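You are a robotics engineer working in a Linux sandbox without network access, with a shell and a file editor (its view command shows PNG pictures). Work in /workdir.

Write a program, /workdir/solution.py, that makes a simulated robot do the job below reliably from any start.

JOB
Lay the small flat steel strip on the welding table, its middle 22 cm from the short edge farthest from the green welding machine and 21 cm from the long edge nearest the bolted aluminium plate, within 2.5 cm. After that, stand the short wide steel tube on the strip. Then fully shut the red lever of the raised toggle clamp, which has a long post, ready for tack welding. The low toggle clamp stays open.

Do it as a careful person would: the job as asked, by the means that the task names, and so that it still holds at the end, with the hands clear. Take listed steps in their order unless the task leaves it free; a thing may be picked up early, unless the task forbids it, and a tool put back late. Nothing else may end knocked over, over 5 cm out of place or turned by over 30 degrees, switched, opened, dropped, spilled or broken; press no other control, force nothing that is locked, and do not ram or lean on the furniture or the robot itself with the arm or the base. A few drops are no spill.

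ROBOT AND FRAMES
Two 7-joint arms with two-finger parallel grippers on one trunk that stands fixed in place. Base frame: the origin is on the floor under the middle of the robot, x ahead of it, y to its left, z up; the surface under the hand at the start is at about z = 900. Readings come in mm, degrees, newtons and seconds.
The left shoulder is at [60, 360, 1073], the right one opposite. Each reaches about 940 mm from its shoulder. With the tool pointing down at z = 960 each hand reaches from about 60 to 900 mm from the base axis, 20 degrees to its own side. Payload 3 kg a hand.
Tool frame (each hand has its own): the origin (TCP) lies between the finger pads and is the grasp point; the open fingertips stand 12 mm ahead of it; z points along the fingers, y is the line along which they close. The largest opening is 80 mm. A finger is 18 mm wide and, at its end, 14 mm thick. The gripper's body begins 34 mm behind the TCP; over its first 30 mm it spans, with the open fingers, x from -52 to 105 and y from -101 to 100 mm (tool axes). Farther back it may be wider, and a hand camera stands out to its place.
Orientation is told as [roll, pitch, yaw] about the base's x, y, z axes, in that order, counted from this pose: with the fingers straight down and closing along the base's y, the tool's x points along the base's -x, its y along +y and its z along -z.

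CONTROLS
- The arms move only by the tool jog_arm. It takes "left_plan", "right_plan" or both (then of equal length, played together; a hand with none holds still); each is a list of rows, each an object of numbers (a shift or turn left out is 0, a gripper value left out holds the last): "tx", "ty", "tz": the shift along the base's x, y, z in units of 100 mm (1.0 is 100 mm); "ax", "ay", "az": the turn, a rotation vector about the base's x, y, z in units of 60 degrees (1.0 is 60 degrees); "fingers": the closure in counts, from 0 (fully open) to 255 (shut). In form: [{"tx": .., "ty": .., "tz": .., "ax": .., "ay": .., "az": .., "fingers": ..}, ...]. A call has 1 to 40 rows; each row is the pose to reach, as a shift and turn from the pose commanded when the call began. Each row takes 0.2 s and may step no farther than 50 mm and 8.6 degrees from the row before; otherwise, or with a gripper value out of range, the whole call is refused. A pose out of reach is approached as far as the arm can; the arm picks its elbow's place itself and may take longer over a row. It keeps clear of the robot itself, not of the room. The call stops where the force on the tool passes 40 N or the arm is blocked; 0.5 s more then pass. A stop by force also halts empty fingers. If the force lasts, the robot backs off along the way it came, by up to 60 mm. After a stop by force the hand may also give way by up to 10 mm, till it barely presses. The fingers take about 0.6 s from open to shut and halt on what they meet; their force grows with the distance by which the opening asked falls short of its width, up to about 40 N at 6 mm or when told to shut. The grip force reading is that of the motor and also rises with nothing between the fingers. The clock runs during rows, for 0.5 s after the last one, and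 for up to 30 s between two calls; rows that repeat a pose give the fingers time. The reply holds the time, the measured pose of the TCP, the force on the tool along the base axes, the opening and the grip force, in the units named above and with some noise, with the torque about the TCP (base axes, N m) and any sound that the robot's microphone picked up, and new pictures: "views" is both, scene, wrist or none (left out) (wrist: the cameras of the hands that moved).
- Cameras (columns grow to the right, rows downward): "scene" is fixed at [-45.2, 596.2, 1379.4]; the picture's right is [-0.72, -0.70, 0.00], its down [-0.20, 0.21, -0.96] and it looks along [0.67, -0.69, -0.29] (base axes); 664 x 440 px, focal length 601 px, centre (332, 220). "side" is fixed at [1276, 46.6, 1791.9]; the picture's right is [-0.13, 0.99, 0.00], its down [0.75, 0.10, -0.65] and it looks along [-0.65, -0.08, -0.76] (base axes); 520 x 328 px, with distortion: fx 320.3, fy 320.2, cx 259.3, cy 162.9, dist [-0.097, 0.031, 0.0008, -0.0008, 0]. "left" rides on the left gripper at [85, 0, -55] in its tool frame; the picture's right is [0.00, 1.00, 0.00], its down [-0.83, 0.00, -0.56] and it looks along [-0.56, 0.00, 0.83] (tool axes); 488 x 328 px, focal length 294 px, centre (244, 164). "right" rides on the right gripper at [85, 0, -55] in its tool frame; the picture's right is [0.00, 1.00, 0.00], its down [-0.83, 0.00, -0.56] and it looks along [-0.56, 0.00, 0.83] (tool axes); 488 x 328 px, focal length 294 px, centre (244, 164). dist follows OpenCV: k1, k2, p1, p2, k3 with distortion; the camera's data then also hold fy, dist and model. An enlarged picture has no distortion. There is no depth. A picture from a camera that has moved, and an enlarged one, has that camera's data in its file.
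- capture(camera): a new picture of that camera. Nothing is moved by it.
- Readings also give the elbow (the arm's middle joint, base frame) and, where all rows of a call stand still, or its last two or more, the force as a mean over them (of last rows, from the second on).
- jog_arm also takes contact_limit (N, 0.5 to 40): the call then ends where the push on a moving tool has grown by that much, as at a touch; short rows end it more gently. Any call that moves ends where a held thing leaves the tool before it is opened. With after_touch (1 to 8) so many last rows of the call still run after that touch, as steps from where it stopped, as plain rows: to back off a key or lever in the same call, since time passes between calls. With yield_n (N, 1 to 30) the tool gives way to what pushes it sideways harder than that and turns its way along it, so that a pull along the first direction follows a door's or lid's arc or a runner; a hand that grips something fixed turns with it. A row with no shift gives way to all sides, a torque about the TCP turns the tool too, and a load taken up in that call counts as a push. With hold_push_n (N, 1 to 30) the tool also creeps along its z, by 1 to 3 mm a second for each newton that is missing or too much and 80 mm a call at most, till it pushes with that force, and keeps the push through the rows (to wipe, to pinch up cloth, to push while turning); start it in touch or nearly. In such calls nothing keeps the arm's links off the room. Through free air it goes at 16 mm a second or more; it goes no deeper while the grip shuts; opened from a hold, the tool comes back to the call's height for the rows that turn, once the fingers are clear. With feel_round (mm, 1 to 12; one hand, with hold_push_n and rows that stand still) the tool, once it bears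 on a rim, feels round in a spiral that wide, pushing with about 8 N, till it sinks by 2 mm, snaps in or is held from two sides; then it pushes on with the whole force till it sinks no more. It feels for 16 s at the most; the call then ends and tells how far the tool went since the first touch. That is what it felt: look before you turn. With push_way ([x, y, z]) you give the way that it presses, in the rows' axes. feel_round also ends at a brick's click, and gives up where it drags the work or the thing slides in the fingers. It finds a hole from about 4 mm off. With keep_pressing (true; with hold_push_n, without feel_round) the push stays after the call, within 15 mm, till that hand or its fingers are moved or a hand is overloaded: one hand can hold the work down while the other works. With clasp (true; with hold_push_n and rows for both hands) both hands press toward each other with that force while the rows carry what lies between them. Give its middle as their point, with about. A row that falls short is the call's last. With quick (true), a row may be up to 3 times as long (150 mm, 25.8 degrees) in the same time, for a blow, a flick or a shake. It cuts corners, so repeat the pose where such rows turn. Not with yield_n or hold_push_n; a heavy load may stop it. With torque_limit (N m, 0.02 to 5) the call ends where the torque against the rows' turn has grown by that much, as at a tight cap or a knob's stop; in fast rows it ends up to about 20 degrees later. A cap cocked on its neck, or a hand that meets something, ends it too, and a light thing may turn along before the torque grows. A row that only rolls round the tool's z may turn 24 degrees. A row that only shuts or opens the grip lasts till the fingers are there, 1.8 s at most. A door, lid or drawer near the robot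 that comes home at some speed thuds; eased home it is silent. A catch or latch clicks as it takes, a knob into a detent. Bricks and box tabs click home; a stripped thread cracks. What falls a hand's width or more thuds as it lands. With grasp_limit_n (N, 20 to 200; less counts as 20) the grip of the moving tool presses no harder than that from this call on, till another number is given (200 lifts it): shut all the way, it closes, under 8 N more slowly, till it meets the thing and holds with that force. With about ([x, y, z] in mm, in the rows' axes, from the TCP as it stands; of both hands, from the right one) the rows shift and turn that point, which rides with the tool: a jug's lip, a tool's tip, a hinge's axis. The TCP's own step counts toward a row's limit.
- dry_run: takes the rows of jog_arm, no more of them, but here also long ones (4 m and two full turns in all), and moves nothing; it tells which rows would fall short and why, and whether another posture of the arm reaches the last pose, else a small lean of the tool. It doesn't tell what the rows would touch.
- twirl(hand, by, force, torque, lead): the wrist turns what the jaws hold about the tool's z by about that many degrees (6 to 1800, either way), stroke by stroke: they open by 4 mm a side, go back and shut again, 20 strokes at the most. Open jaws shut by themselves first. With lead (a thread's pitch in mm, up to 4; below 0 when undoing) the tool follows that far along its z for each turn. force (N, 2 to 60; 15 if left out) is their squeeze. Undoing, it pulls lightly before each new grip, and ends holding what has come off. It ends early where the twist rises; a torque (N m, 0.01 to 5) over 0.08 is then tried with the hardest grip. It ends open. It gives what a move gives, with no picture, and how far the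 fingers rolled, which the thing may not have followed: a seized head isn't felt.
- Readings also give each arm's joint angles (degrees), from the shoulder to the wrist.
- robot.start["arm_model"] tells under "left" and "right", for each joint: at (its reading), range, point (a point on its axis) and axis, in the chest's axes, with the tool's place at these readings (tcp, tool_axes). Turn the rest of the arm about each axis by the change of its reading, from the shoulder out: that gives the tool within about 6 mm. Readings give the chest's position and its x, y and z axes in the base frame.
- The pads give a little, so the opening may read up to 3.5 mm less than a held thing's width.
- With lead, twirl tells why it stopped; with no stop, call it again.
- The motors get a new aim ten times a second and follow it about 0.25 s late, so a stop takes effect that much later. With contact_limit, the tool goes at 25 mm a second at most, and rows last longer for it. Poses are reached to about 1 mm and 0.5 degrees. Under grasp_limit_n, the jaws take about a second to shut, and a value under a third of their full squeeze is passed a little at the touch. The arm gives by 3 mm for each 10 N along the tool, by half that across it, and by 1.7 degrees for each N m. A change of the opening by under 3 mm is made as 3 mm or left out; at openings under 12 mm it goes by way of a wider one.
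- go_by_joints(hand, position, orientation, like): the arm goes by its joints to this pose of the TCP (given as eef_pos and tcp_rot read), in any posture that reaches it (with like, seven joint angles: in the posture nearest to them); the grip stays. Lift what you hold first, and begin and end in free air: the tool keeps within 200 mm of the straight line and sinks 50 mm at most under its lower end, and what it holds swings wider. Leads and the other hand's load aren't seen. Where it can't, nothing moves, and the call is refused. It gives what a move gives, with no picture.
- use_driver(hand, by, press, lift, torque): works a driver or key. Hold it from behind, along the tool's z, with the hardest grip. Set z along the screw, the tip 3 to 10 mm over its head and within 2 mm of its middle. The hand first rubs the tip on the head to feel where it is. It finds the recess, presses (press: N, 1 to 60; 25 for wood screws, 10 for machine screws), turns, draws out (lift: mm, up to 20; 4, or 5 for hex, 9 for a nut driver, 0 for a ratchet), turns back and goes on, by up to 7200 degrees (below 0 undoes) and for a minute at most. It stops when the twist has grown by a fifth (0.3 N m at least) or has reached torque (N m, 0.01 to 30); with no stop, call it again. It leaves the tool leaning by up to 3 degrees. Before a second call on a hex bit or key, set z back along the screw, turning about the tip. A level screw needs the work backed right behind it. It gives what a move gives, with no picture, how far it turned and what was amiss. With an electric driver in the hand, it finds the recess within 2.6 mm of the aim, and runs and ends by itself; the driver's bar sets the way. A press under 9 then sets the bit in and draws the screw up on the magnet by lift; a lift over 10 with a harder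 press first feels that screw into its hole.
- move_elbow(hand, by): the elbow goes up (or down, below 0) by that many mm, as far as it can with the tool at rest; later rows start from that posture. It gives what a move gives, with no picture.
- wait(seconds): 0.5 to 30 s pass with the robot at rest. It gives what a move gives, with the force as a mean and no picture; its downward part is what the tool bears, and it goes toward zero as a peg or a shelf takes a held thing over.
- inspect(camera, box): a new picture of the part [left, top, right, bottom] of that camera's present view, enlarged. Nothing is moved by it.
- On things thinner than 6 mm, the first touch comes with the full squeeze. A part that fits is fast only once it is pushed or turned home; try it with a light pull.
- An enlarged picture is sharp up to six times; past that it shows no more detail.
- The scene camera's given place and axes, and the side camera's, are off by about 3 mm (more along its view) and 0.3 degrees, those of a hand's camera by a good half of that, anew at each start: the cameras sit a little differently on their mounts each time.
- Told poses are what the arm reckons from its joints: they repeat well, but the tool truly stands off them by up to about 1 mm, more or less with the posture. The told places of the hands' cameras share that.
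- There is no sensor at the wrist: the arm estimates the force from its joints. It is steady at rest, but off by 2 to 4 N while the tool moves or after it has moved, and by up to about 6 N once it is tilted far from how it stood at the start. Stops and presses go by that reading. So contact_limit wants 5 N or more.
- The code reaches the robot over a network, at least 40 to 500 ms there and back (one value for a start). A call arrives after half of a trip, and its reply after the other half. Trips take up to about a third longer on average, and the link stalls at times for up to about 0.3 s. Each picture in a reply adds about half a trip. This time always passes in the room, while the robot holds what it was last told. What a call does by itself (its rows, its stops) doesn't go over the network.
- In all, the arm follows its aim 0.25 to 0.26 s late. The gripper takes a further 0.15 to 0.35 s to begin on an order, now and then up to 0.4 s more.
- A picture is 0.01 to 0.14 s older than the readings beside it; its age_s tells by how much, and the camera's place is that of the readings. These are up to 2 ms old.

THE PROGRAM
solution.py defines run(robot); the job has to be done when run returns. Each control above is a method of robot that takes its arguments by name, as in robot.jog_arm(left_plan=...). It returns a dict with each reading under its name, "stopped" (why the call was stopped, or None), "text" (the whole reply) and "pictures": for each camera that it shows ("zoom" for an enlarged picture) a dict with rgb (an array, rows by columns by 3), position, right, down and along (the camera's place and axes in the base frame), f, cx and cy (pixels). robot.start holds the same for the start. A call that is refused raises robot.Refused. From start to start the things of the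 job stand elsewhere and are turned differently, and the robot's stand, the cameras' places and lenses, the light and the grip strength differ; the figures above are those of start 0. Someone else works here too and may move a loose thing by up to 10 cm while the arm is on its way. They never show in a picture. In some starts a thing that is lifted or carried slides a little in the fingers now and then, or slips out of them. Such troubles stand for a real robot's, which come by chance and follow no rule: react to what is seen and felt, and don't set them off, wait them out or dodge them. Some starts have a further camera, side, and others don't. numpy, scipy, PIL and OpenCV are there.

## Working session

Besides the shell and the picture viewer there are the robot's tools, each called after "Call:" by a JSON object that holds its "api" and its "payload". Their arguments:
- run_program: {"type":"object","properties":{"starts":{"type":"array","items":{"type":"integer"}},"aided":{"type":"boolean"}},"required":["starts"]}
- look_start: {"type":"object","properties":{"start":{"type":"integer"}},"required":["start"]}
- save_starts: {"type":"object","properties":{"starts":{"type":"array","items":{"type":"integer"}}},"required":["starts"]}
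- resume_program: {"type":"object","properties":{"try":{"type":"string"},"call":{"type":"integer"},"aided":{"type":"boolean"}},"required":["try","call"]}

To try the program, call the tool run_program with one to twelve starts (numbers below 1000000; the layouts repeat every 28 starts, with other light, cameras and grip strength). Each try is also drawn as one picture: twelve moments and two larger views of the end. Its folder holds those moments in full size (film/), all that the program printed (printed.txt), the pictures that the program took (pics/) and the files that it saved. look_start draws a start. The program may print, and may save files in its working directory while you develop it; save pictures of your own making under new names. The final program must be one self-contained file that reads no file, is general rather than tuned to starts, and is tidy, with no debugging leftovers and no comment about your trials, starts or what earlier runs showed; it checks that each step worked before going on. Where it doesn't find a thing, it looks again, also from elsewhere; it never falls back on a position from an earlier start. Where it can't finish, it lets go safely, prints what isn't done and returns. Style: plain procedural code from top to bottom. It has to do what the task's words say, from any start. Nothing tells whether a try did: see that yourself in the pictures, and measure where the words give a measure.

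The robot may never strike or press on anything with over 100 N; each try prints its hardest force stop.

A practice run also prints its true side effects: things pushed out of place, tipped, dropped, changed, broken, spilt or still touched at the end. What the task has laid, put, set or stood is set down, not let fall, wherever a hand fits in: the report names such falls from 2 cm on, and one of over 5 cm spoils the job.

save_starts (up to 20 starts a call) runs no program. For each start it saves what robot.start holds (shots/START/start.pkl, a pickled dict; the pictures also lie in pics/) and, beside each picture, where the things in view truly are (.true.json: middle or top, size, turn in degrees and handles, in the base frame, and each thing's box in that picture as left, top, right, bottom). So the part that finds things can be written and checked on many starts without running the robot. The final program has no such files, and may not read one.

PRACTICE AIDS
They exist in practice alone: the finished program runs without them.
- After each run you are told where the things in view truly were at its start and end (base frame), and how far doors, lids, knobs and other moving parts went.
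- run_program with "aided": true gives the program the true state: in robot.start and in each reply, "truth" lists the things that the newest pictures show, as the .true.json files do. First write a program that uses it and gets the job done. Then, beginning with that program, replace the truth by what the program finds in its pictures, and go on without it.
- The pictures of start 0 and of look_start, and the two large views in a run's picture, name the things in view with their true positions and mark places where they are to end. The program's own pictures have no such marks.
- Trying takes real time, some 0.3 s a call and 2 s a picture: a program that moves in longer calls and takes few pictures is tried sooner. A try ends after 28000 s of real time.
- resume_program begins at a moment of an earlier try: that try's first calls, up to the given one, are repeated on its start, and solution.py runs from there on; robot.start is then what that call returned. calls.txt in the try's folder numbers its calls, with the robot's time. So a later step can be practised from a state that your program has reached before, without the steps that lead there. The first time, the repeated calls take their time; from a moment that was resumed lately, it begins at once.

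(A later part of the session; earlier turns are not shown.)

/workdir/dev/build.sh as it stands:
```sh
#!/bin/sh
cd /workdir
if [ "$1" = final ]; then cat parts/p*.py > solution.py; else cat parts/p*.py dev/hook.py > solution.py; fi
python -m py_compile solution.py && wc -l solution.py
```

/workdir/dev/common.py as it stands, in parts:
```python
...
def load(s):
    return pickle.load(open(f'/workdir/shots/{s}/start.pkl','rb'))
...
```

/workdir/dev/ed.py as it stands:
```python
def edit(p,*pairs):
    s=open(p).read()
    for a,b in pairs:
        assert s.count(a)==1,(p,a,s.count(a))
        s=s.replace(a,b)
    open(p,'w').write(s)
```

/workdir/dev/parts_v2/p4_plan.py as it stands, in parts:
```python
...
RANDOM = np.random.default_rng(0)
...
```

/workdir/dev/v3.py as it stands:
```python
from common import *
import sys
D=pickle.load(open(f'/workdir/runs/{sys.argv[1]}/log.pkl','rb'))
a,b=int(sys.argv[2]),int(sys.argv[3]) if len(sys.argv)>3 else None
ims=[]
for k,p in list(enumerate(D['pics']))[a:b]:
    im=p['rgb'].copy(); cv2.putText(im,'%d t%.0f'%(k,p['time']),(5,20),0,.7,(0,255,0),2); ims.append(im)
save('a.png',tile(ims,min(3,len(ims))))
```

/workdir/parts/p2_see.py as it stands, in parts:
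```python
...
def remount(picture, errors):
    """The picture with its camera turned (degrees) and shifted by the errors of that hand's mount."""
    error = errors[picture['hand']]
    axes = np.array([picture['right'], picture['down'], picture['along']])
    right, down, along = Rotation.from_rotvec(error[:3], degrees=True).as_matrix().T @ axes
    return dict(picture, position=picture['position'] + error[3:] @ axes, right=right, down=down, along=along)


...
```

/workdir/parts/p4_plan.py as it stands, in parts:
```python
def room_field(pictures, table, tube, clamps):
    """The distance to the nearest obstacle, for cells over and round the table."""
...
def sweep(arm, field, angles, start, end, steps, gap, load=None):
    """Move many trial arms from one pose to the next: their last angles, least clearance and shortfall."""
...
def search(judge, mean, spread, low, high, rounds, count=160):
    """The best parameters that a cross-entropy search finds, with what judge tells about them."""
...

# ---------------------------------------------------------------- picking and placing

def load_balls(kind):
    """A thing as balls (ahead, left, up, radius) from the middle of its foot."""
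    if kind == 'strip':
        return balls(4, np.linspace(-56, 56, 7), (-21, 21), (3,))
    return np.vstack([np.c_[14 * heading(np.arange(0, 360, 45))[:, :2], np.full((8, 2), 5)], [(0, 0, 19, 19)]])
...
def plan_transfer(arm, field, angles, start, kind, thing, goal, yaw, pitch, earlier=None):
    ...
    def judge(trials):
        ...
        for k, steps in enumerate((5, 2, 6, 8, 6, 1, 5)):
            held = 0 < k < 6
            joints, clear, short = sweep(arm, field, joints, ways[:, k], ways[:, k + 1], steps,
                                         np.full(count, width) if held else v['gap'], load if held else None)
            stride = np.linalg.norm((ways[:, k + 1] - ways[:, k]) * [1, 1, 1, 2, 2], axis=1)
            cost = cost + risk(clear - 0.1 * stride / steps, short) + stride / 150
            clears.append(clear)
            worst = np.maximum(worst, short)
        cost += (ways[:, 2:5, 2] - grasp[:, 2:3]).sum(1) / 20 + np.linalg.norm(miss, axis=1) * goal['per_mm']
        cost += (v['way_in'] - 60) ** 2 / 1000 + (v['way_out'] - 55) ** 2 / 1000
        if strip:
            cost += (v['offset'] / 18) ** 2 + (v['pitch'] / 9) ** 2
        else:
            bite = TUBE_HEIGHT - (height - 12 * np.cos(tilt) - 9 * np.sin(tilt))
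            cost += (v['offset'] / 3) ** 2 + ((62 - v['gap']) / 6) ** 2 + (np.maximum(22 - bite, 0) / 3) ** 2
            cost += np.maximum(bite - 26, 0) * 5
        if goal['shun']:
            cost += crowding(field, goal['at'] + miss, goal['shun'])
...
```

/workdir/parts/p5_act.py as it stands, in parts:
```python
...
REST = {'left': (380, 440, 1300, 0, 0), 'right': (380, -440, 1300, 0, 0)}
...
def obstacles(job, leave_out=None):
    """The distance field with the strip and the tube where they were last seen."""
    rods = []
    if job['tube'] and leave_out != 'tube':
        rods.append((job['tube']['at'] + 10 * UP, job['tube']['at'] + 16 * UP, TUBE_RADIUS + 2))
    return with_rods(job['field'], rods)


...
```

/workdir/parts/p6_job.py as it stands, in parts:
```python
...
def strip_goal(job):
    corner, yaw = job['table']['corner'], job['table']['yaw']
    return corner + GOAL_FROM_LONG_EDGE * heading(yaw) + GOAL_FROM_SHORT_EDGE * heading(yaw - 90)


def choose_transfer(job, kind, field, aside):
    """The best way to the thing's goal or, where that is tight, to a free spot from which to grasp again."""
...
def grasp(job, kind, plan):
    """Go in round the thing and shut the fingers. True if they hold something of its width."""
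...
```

```bash
cd /workdir; cp dev/final_v1.py solution.py; for d in runs/024_*; do echo == $d; grep -v -E "survey|n=12|move " $d/log.txt | cut -c1-200; done; cd dev; python v3.py 024_start558060 12 24
```

```text
== runs/024_start175088
[37] choose_transfer right goal=5,0 cost 22 clr [18. 18. 44. 51. 23. 25. 33.] short 0.0 [91. 12. 37.  0. 72. 62. 40. 54. -7. -0. -0.]
[61] spot strip n=1 [ 741.2 -267.2  900.2] yaw 91.2 score 0.83
[72] grasp True gap 49.6 at [ 742.  -305.4  914.8   91.5   11.9] clr [18. 20. 45. 48. 24. 26. 34.]
[73] hold [ 741.3 -305.6  970.7   91.4   11.9] gap 49.6 grip 24.5 F [-1.6, -1.3, -3.0] M [0.0, -0.27, 0.04]  | []
[75] hold [ 692.8 -194.9  925.2   77.    12.4] gap 49.6 grip 25.3 F [-1.0, -1.5, -3.2] M [-0.01, -0.17, 0.14]  | []
[77] hold [ 666.5 -179.1  931.4   82.1   11.8] gap 49.6 grip 24.8 F [-0.7, -1.6, -3.1] M [-0.02, -0.14, -0.03]  | []
[78] hold [ 642.  -139.1  924.7   84.7   12.3] gap 49.6 grip 24.7 F [-1.4, -0.7, -3.0] M [-0.02, -0.23, 0.17]  | []
[81] hold [ 643.  -140.4  915.4   84.2   12.3] gap 49.6 grip 24.8 F [0.8, -1.8, -2.4] M [0.19, -0.08, -0.04] row's line, as far along as the tool got | []
[81] carry True gap 49.6 at [ 643.  -140.4  915.4   84.2   12.3]
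[84] hold [ 637.4 -185.6  959.5   84.4   11.6] gap 71.7 grip 0.0 F [-0.8, -0.6, -0.8] M [0.06, -0.13, 0.02]  | []
[86] spot strip n=1 [ 646.7 -103.4  900.2] yaw 85.4 score 0.93
== runs/024_start181114
[40] choose_transfer right goal=5,0 cost 16 clr [24. 26. 29. 45. 25. 27. 34.] short 0.0 [91. 12. 44.  0. 72. 68. 49. 11. -5. -0. -0.]
[59] spot strip n=1 [ 409.3 -208.4  900.8] yaw 91.0 score 0.94
[70] grasp True gap 49.6 at [ 409.7 -251.1  914.8   91.    11.4] clr [24. 26. 29. 48. 25. 26. 33.]
[72] hold [ 409.6 -250.5  924.2   91.    12. ] gap 49.6 grip 35.6 F [0.0, 1.4, -1.2] M [-0.24, -0.2, -0.01]  | []
[74] hold [ 482.5 -154.   925.2   92.5   11.8] gap 49.6 grip 35.8 F [-0.2, -0.6, -1.4] M [-0.07, -0.07, 0.07]  | []
[76] hold [ 518.9 -120.3  924.2   91.9   11.9] gap 49.6 grip 35.6 F [-0.1, 0.3, -2.4] M [-0.23, 0.02, 0.02]  | []
[78] hold [542.2 -93.7 924.9  86.7  11.9] gap 49.6 grip 35.9 F [-1.0, -1.0, -1.6] M [-0.09, -0.18, -0.03]  | []
[81] hold [543.  -93.5 914.7  86.6  11.8] gap 49.6 grip 36.2 F [0.4, 1.9, -1.8] M [-0.27, -0.09, -0.04] row's line, as far along as the tool got | []
[81] carry True gap 49.6 at [543.  -93.5 914.7  86.6  11.8]
[85] hold [ 540.2 -135.4  963.7   86.2   11.9] gap 72.7 grip 0.1 F [2.3, 2.0, 0.7] M [-0.2, 0.22, -0.08]  | []
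[87] spot strip n=1 [546.2 -50.5 900.8] yaw 87.4 score 0.93
== runs/024_start558060
[43] spot strip n=13 [524.8 -71.6 900.9] yaw 91.4 score 0.86
[43] spot tube n=13 [ 944.9 -282.6  900.9] yaw 0.0 score 0.85
[43] choose_transfer right goal=150,0 cost 19 clr [31. 27. 32. 57. 44. 43. 48.] short 0.0 [ 91.   4.   7.   0.  72.  63.  60.  10. -47. -13.  -9.]
[70] spot strip n=1 [525.2 -72.  900.9] yaw 91.2 score 0.94
[81] grasp True gap 49.9 at [525.2 -78.8 914.4  91.5   4. ] clr [31. 27. 33. 59. 43. 42. 47.]
[82] hold [524.8 -79.6 924.5  91.5   3.7] gap 49.9 grip 24.0 F [0.2, -0.3, -4.7] M [0.07, -0.05, 0.08]  | []
[84] hold [ 612.8 -144.1  923.7   69.1    4.1] gap 49.6 grip 23.8 F [0.4, -1.1, -4.0] M [-0.03, 0.2, 0.17]  | []
[86] hold [ 634.9 -152.7  924.7   66.4    3.5] gap 49.6 grip 23.5 F [-0.6, -0.2, -4.6] M [-0.23, 0.04, 0.17]  | []
[88] hold [ 721.7 -189.1  924.5   43.1    3.9] gap 49.6 grip 23.2 F [0.3, -0.3, -4.8] M [-0.21, 0.18, 0.22]  | []
[90] hold [ 720.8 -189.7  918.1   43.1    3.6] gap 49.6 grip 23.2 F [-0.2, -0.5, -3.1] M [-0.13, 0.02, 0.27] row's line, as far along as the tool got | []
[90] carry True gap 49.6 at [ 720.8 -189.7  918.1   43.1    3.6]
[94] hold [ 695.8 -211.9  969.9   43.6    3.7] gap 71.6 grip 0.1 F [-0.7, -0.4, -1.1] M [0.02, -0.1, 0.01]  | []
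[96] spot strip n=1 [ 725.9 -184.5  900.9] yaw 44.1 score 0.83
[96] choose_transfer right goal=5,0 cost 16 clr [23. 29. 35. 46. 24. 26. 33.] short 0.0 [44.  9. 45.  0. 72. 60. 47. 12. 43.  0. -0.]
[106] spot strip n=1 [ 725.6 -185.1  900.9] yaw 43.7 score 0.88
[117] grasp True gap 49.6 at [ 693.4 -215.6  915.3   43.7    9.5] clr [23. 29. 35. 48. 24. 26. 33.]
[119] carry False gap 39.7 at [ 692.5 -216.   926.6   43.6    9.5]
[133] spot strip n=2 [ 725.4 -184.6  900.9] yaw 44.4 score 0.80
[133] choose_transfer right goal=5,0 cost 16 clr [23. 29. 36. 48. 24. 26. 32.] short 0.0 [44. 10. 45.  0. 72. 59. 50. 14. 42.  0. -0.]
[146] spot strip n=1 [ 725.5 -184.9  900.9] yaw 44.4 score 0.89
[157] grasp True gap 49.9 at [ 692.8 -216.2  914.5   44.7    9.5] clr [23. 29. 36. 47. 24. 26. 33.]
[158] hold [ 693.1 -216.7  927.4   44.2    9.3] gap 49.6 grip 24.0 F [0.3, -1.1, -4.6] M [-0.19, 0.29, 0.09]  | []
[160] hold [ 677.6 -177.1  925.1   53.7    9.9] gap 49.6 grip 24.2 F [0.6, -2.0, -3.7] M [0.1, 0.03, 0.11]  | []
[162] hold [ 652.2 -123.8  924.3   79.7    9.2] gap 49.6 grip 24.0 F [0.9, -2.0, -4.3] M [-0.06, 0.05, 0.29]  | []
[164] hold [643.9 -95.8 924.7  86.8   9.7] gap 49.6 grip 23.5 F [0.5, -1.1, -5.5] M [-0.12, 0.05, 0.14]  | []
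[166] hold [643.3 -96.1 915.9  87.1   9.7] gap 49.6 grip 23.7 F [-0.6, -1.1, -4.4] M [-0.05, -0.03, 0.14] row's line, as far along as the tool got | []
[166] carry True gap 49.6 at [643.3 -96.1 915.9  87.1   9.7]
[170] hold [ 640.8 -139.   963.5   87.2    9.3] gap 71.6 grip 0.1 F [0.0, 0.0, -0.8] M [-0.08, 0.13, 0.03]  | []
[172] spot strip n=1 [646.3 -50.8 900.9] yaw 87.7 score 0.93
```

View /workdir/view/a.png

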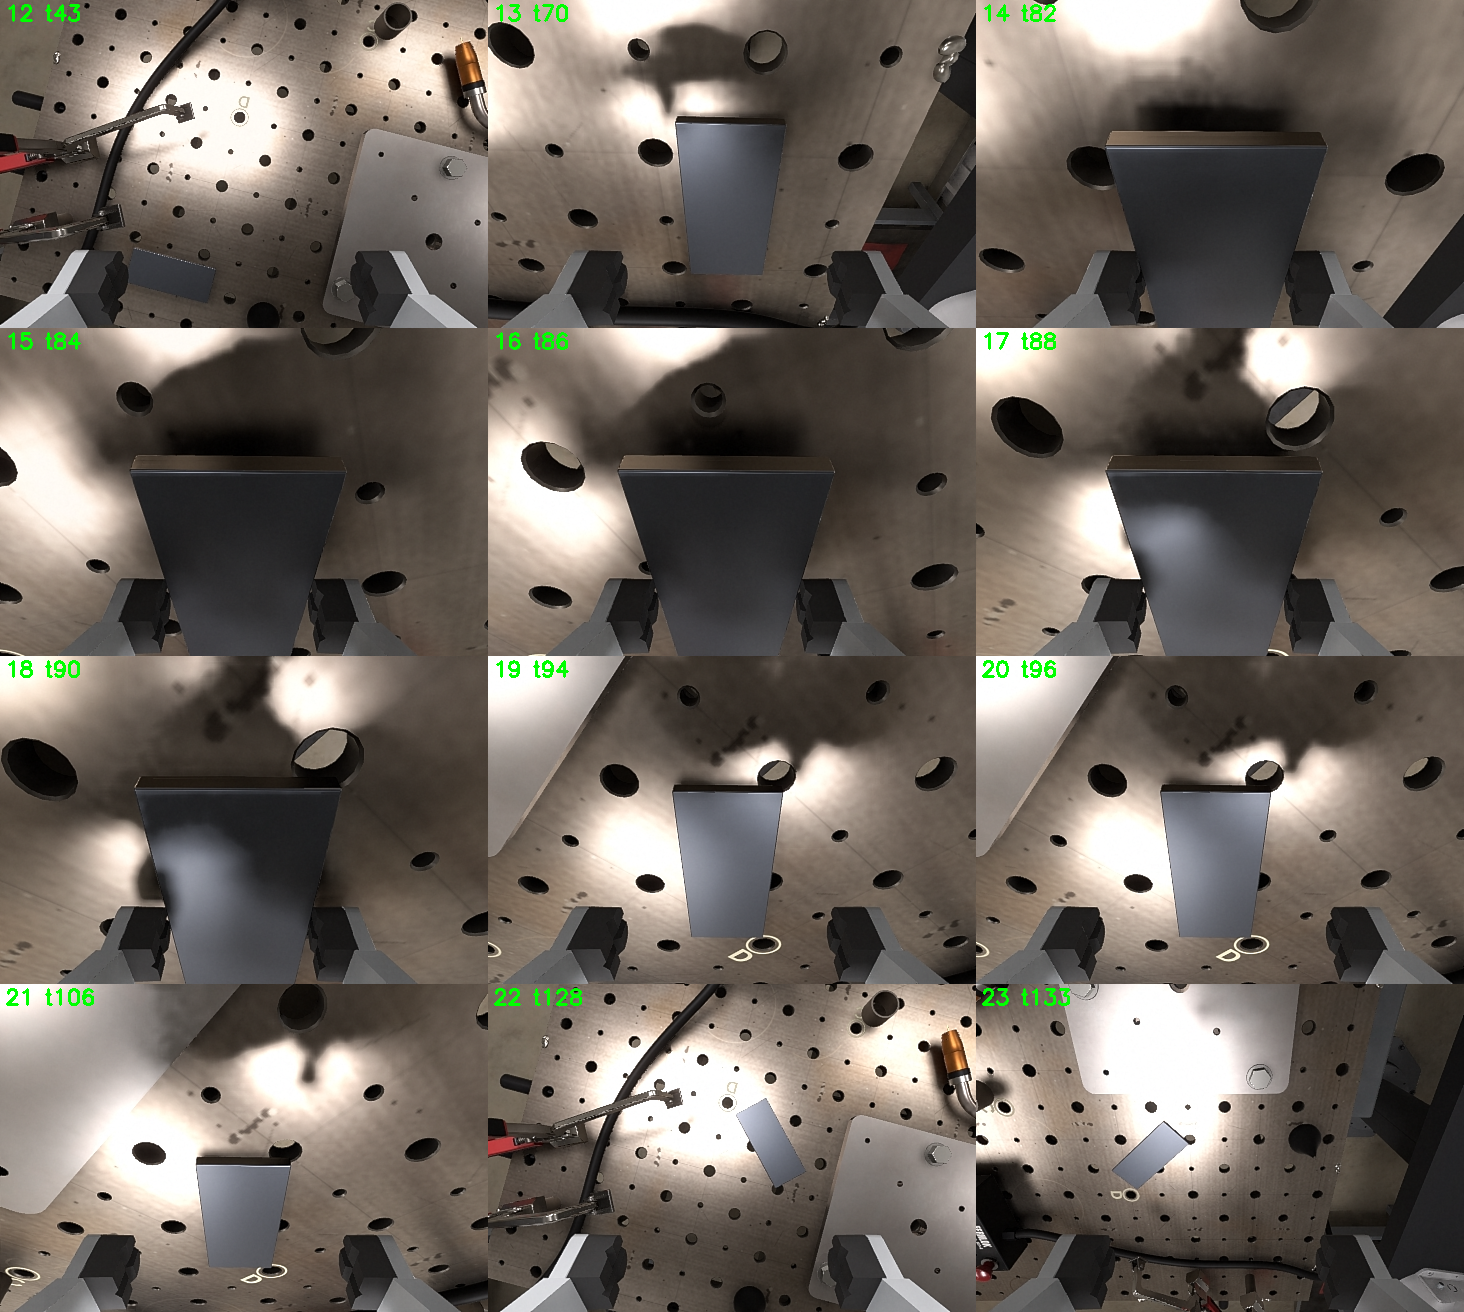

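```bash
cd /workdir; python - <<'EOF'
import sys; sys.path.insert(0,'dev')
from ed import edit
edit('parts/p4_plan.py',
("""        cost += (ways[:, 2:5, 2] - grasp[:, 2:3]).sum(1) / 20 + np.linalg.norm(miss, axis=1) * goal['per_mm']
""","""        rises = ways[:, 2:5, 2] - grasp[:, 2:3]
        cost += rises.sum(1) / 20 + FALL_COST * np.clip(rises.max(1) / 25 - 0.8, 0, 1)
        cost += np.linalg.norm(miss, axis=1) * goal['per_mm']
"""),
("""# ---------------------------------------------------------------- picking and placing
""","""# ---------------------------------------------------------------- picking and placing

# What it costs to carry a thing so high that it would fall hard if it slipped.
FALL_COST = 10.0

"""))
EOF
cd dev; cat > t24.py <<'EOF'
import sys,glob,pickle,re,numpy as np
src=''.join(open(f).read() for f in sorted(glob.glob('/workdir/parts/p*.py')))
exec(src)
from multiprocessing import Pool
def one(d):
    global FALL_COST,RANDOM
    D=pickle.load(open(d+'/log.pkl','rb')); job=dict(D['job']); log=open(d+'/log.txt').read()
    n=int(re.search(r'spot strip n=(\d+)',log)[1]); pics=D['pics'][:n]
    pics=[remount(p,job['errors']) for p in pics]
    for k in ('strip','tube'):
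        m=re.search(r'spot %s n=\d+ \[(.*?)\] yaw (\S+)'%k,log); job[k]={'at':np.array(m[1].split(),float),'yaw':float(m[2])}
    job['field']=room_field(pics,job['table'],job['tube'],job['clamps'])
    last={h:[p for p in pics if p['hand']==h][-1] for h in REST}
    st={h:(last[h]['pose'],last[h]['q']) for h in REST}
    a=job['arms']['left']; rp=np.array(REST['left'],float)
    st['left']=(rp,sweep(a,None,st['left'][1][None],st['left'][0][None],rp[None],30,0)[0][0])
    globals()['joints']=lambda job,h: st[h][1]; globals()['pose_of']=lambda job,h: st[h][0]
    out=d.split('start')[1].rjust(7)+' L%2d'%(int(d.split('start')[1])%28)
    s0=job['strip']
    for kind in ('strip','tube'):
        if kind=='tube':
            job['strip']={'at':strip_goal(job),'yaw':85.}
            if int(d.split('start')[1])%28==7: continue
        for fc in (0.,10.):
            FALL_COST=fc; RANDOM=np.random.default_rng(1)
            p=choose_transfer(job,kind,obstacles(job,kind),False); w=p['ways']
            out+=' | %s%3d up%3.0f clr%3.0f'%(p['hand'][0],p['goal']['slack'],(w[2:5,2]-w[1,2]).max(),p['clears'].min())
    return out
ds={int(d.split('start')[1])%28:d for d in sorted(glob.glob('/workdir/runs/01[567]_*')+glob.glob('/workdir/runs/02[04]_*'))}
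with Pool(4) as P:
    for r in P.imap(one,[ds[k] for k in sorted(ds)]): print(r,flush=True)
EOF
nproc; OMP_NUM_THREADS=1 OPENBLAS_NUM_THREADS=1 timeout 570 python t24.py
```

```text
2
  86716 L 0 | r  5 up 10 clr 26 | r  5 up 11 clr 26 | r  5 up 28 clr 15 | r  5 up 20 clr 15
  76329 L 1 | r  5 up 10 clr 18 | r  5 up 10 clr 18 | r150 up 23 clr 24 | r150 up 10 clr 24
   8599 L 3 | r  5 up 10 clr 16 | r  5 up 11 clr 16 | r  5 up 14 clr 20 | r  5 up 17 clr 19
 175088 L 4 | r  5 up 60 clr 18 | r  5 up 10 clr  8 | r  5 up 34 clr 21 | r  5 up 14 clr 22
   3057 L 5 | r  5 up 10 clr 27 | r  5 up 10 clr 27 | r  5 up 14 clr 21 | r  5 up 15 clr 21
  14007 L 7 | r  5 up 10 clr 26 | r  5 up 11 clr 27
 117888 L 8 | r  5 up 10 clr 11 | r  5 up 10 clr 11 | r  5 up 26 clr 20 | r  5 up 15 clr 21
  24397 L 9 | r  5 up 17 clr 22 | r  5 up 16 clr 22 | r150 up 27 clr 11 | r150 up 18 clr 13
 181114 L10 | r  5 up 10 clr 25 | r  5 up 11 clr 25 | r  5 up 14 clr 21 | r  5 up 15 clr 21
  10735 L11 | r  5 up 17 clr 22 | r  5 up 17 clr 22 | r  5 up 14 clr 21 | r  5 up 15 clr 21
 128280 L12 | r  5 up 10 clr 21 | r  5 up 12 clr 21 | r  5 up 14 clr 20 | r  5 up 17 clr 20
  97117 L13 | r  5 up 11 clr 27 | r  5 up 10 clr 27 | r  5 up 14 clr 19 | r  5 up 14 clr 19
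 107506 L14 | r  5 up 10 clr 12 | r  5 up 10 clr 12 | r  5 up 14 clr 20 | r  5 up 14 clr 20
     15 L15 | r  5 up 14 clr 23 | r  5 up 11 clr 22 | r  5 up 18 clr 20 | r  5 up 14 clr 21
   9676 L16 | r  5 up 11 clr 20 | r  5 up 11 clr 20 | r  5 up 18 clr 22 | r  5 up 18 clr 22
```

```bash
cd /workdir/dev; pkill -f t24.py; sed -i 's/for k in sorted(ds)\]/for k in sorted(ds) if k>16]/; s/Pool(4)/Pool(2)/' t24.py; OMP_NUM_THREADS=1 OPENBLAS_NUM_THREADS=1 python t24.py
```

```text
  34793 L17 | r  5 up 10 clr 27 | r  5 up 10 clr 26 | r150 up 65 clr 11 | r150 up 82 clr 12
  45182 L18 | r  5 up 23 clr 18 | r  5 up 16 clr 18 | r150 up 89 clr  6 | r150 up 89 clr  6
     19 L19 | r  5 up 11 clr 23 | r  5 up 11 clr 23 | r  5 up 31 clr 21 | r  5 up 19 clr 22
 558060 L20 | r  5 up 40 clr 12 | r150 up 10 clr 27 | r  5 up 15 clr 21 | r  5 up 14 clr 21
  55573 L21 | r  5 up 10 clr 29 | r  5 up 10 clr 29 | r  5 up 27 clr  9 | r  5 up 19 clr 11
   4110 L22 | r  5 up 10 clr 30 | r  5 up 10 clr 30 | r  5 up 14 clr 21 | r  5 up 14 clr 21
   5203 L23 | r  5 up 18 clr 19 | r  5 up 17 clr 19 | r  5 up 14 clr 20 | r  5 up 14 clr 20
  65964 L24 | r  5 up 17 clr 21 | r  5 up 17 clr 21 | r150 up 76 clr 29 | r150 up 73 clr 29
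     25 L25 | r  5 up 10 clr  9 | r  5 up 10 clr  9 | r  5 up 21 clr 22 | r  5 up 16 clr 21
     26 L26 | r  5 up 10 clr 28 | r  5 up 10 clr 28 | r  5 up 25 clr 19 | r  5 up 14 clr 19
     27 L27 | r  5 up 11 clr 23 | r  5 up 10 clr 23 | r  5 up 28 clr 21 | r  5 up 14 clr 22
```

```bash
cd /workdir; dev/build.sh final; cp solution.py dev/final_v2.py; diff dev/final_v1.py solution.py; awk 'length>120' solution.py | wc -l; python - <<'EOF'
import random
r=random.Random(77)
print([l+28*r.randrange(5000,35000) for l in (4,20,17,18,24,7,9,1,21,25)])
print([l+28*r.randrange(5000,35000) for l in (0,2,6,8,11,14,16,19,26,27)])
EOF
```

```text
1100 solution.py
573a574,577
> # What it costs to carry a thing so high that it would fall hard if it slipped.
> FALL_COST = 10.0
> 
> 
653c657,659
<         cost += (ways[:, 2:5, 2] - grasp[:, 2:3]).sum(1) / 20 + np.linalg.norm(miss, axis=1) * goal['per_mm']
---
>         rises = ways[:, 2:5, 2] - grasp[:, 2:3]
>         cost += rises.sum(1) / 20 + FALL_COST * np.clip(rises.max(1) / 25 - 0.8, 0, 1)
>         cost += np.linalg.norm(miss, axis=1) * goal['per_mm']
0
[873184, 371888, 439029, 321038, 360664, 317191, 894693, 245561, 408205, 576965]
[651868, 700898, 358182, 273456, 650031, 718634, 746580, 599331, 142238, 920919]
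```

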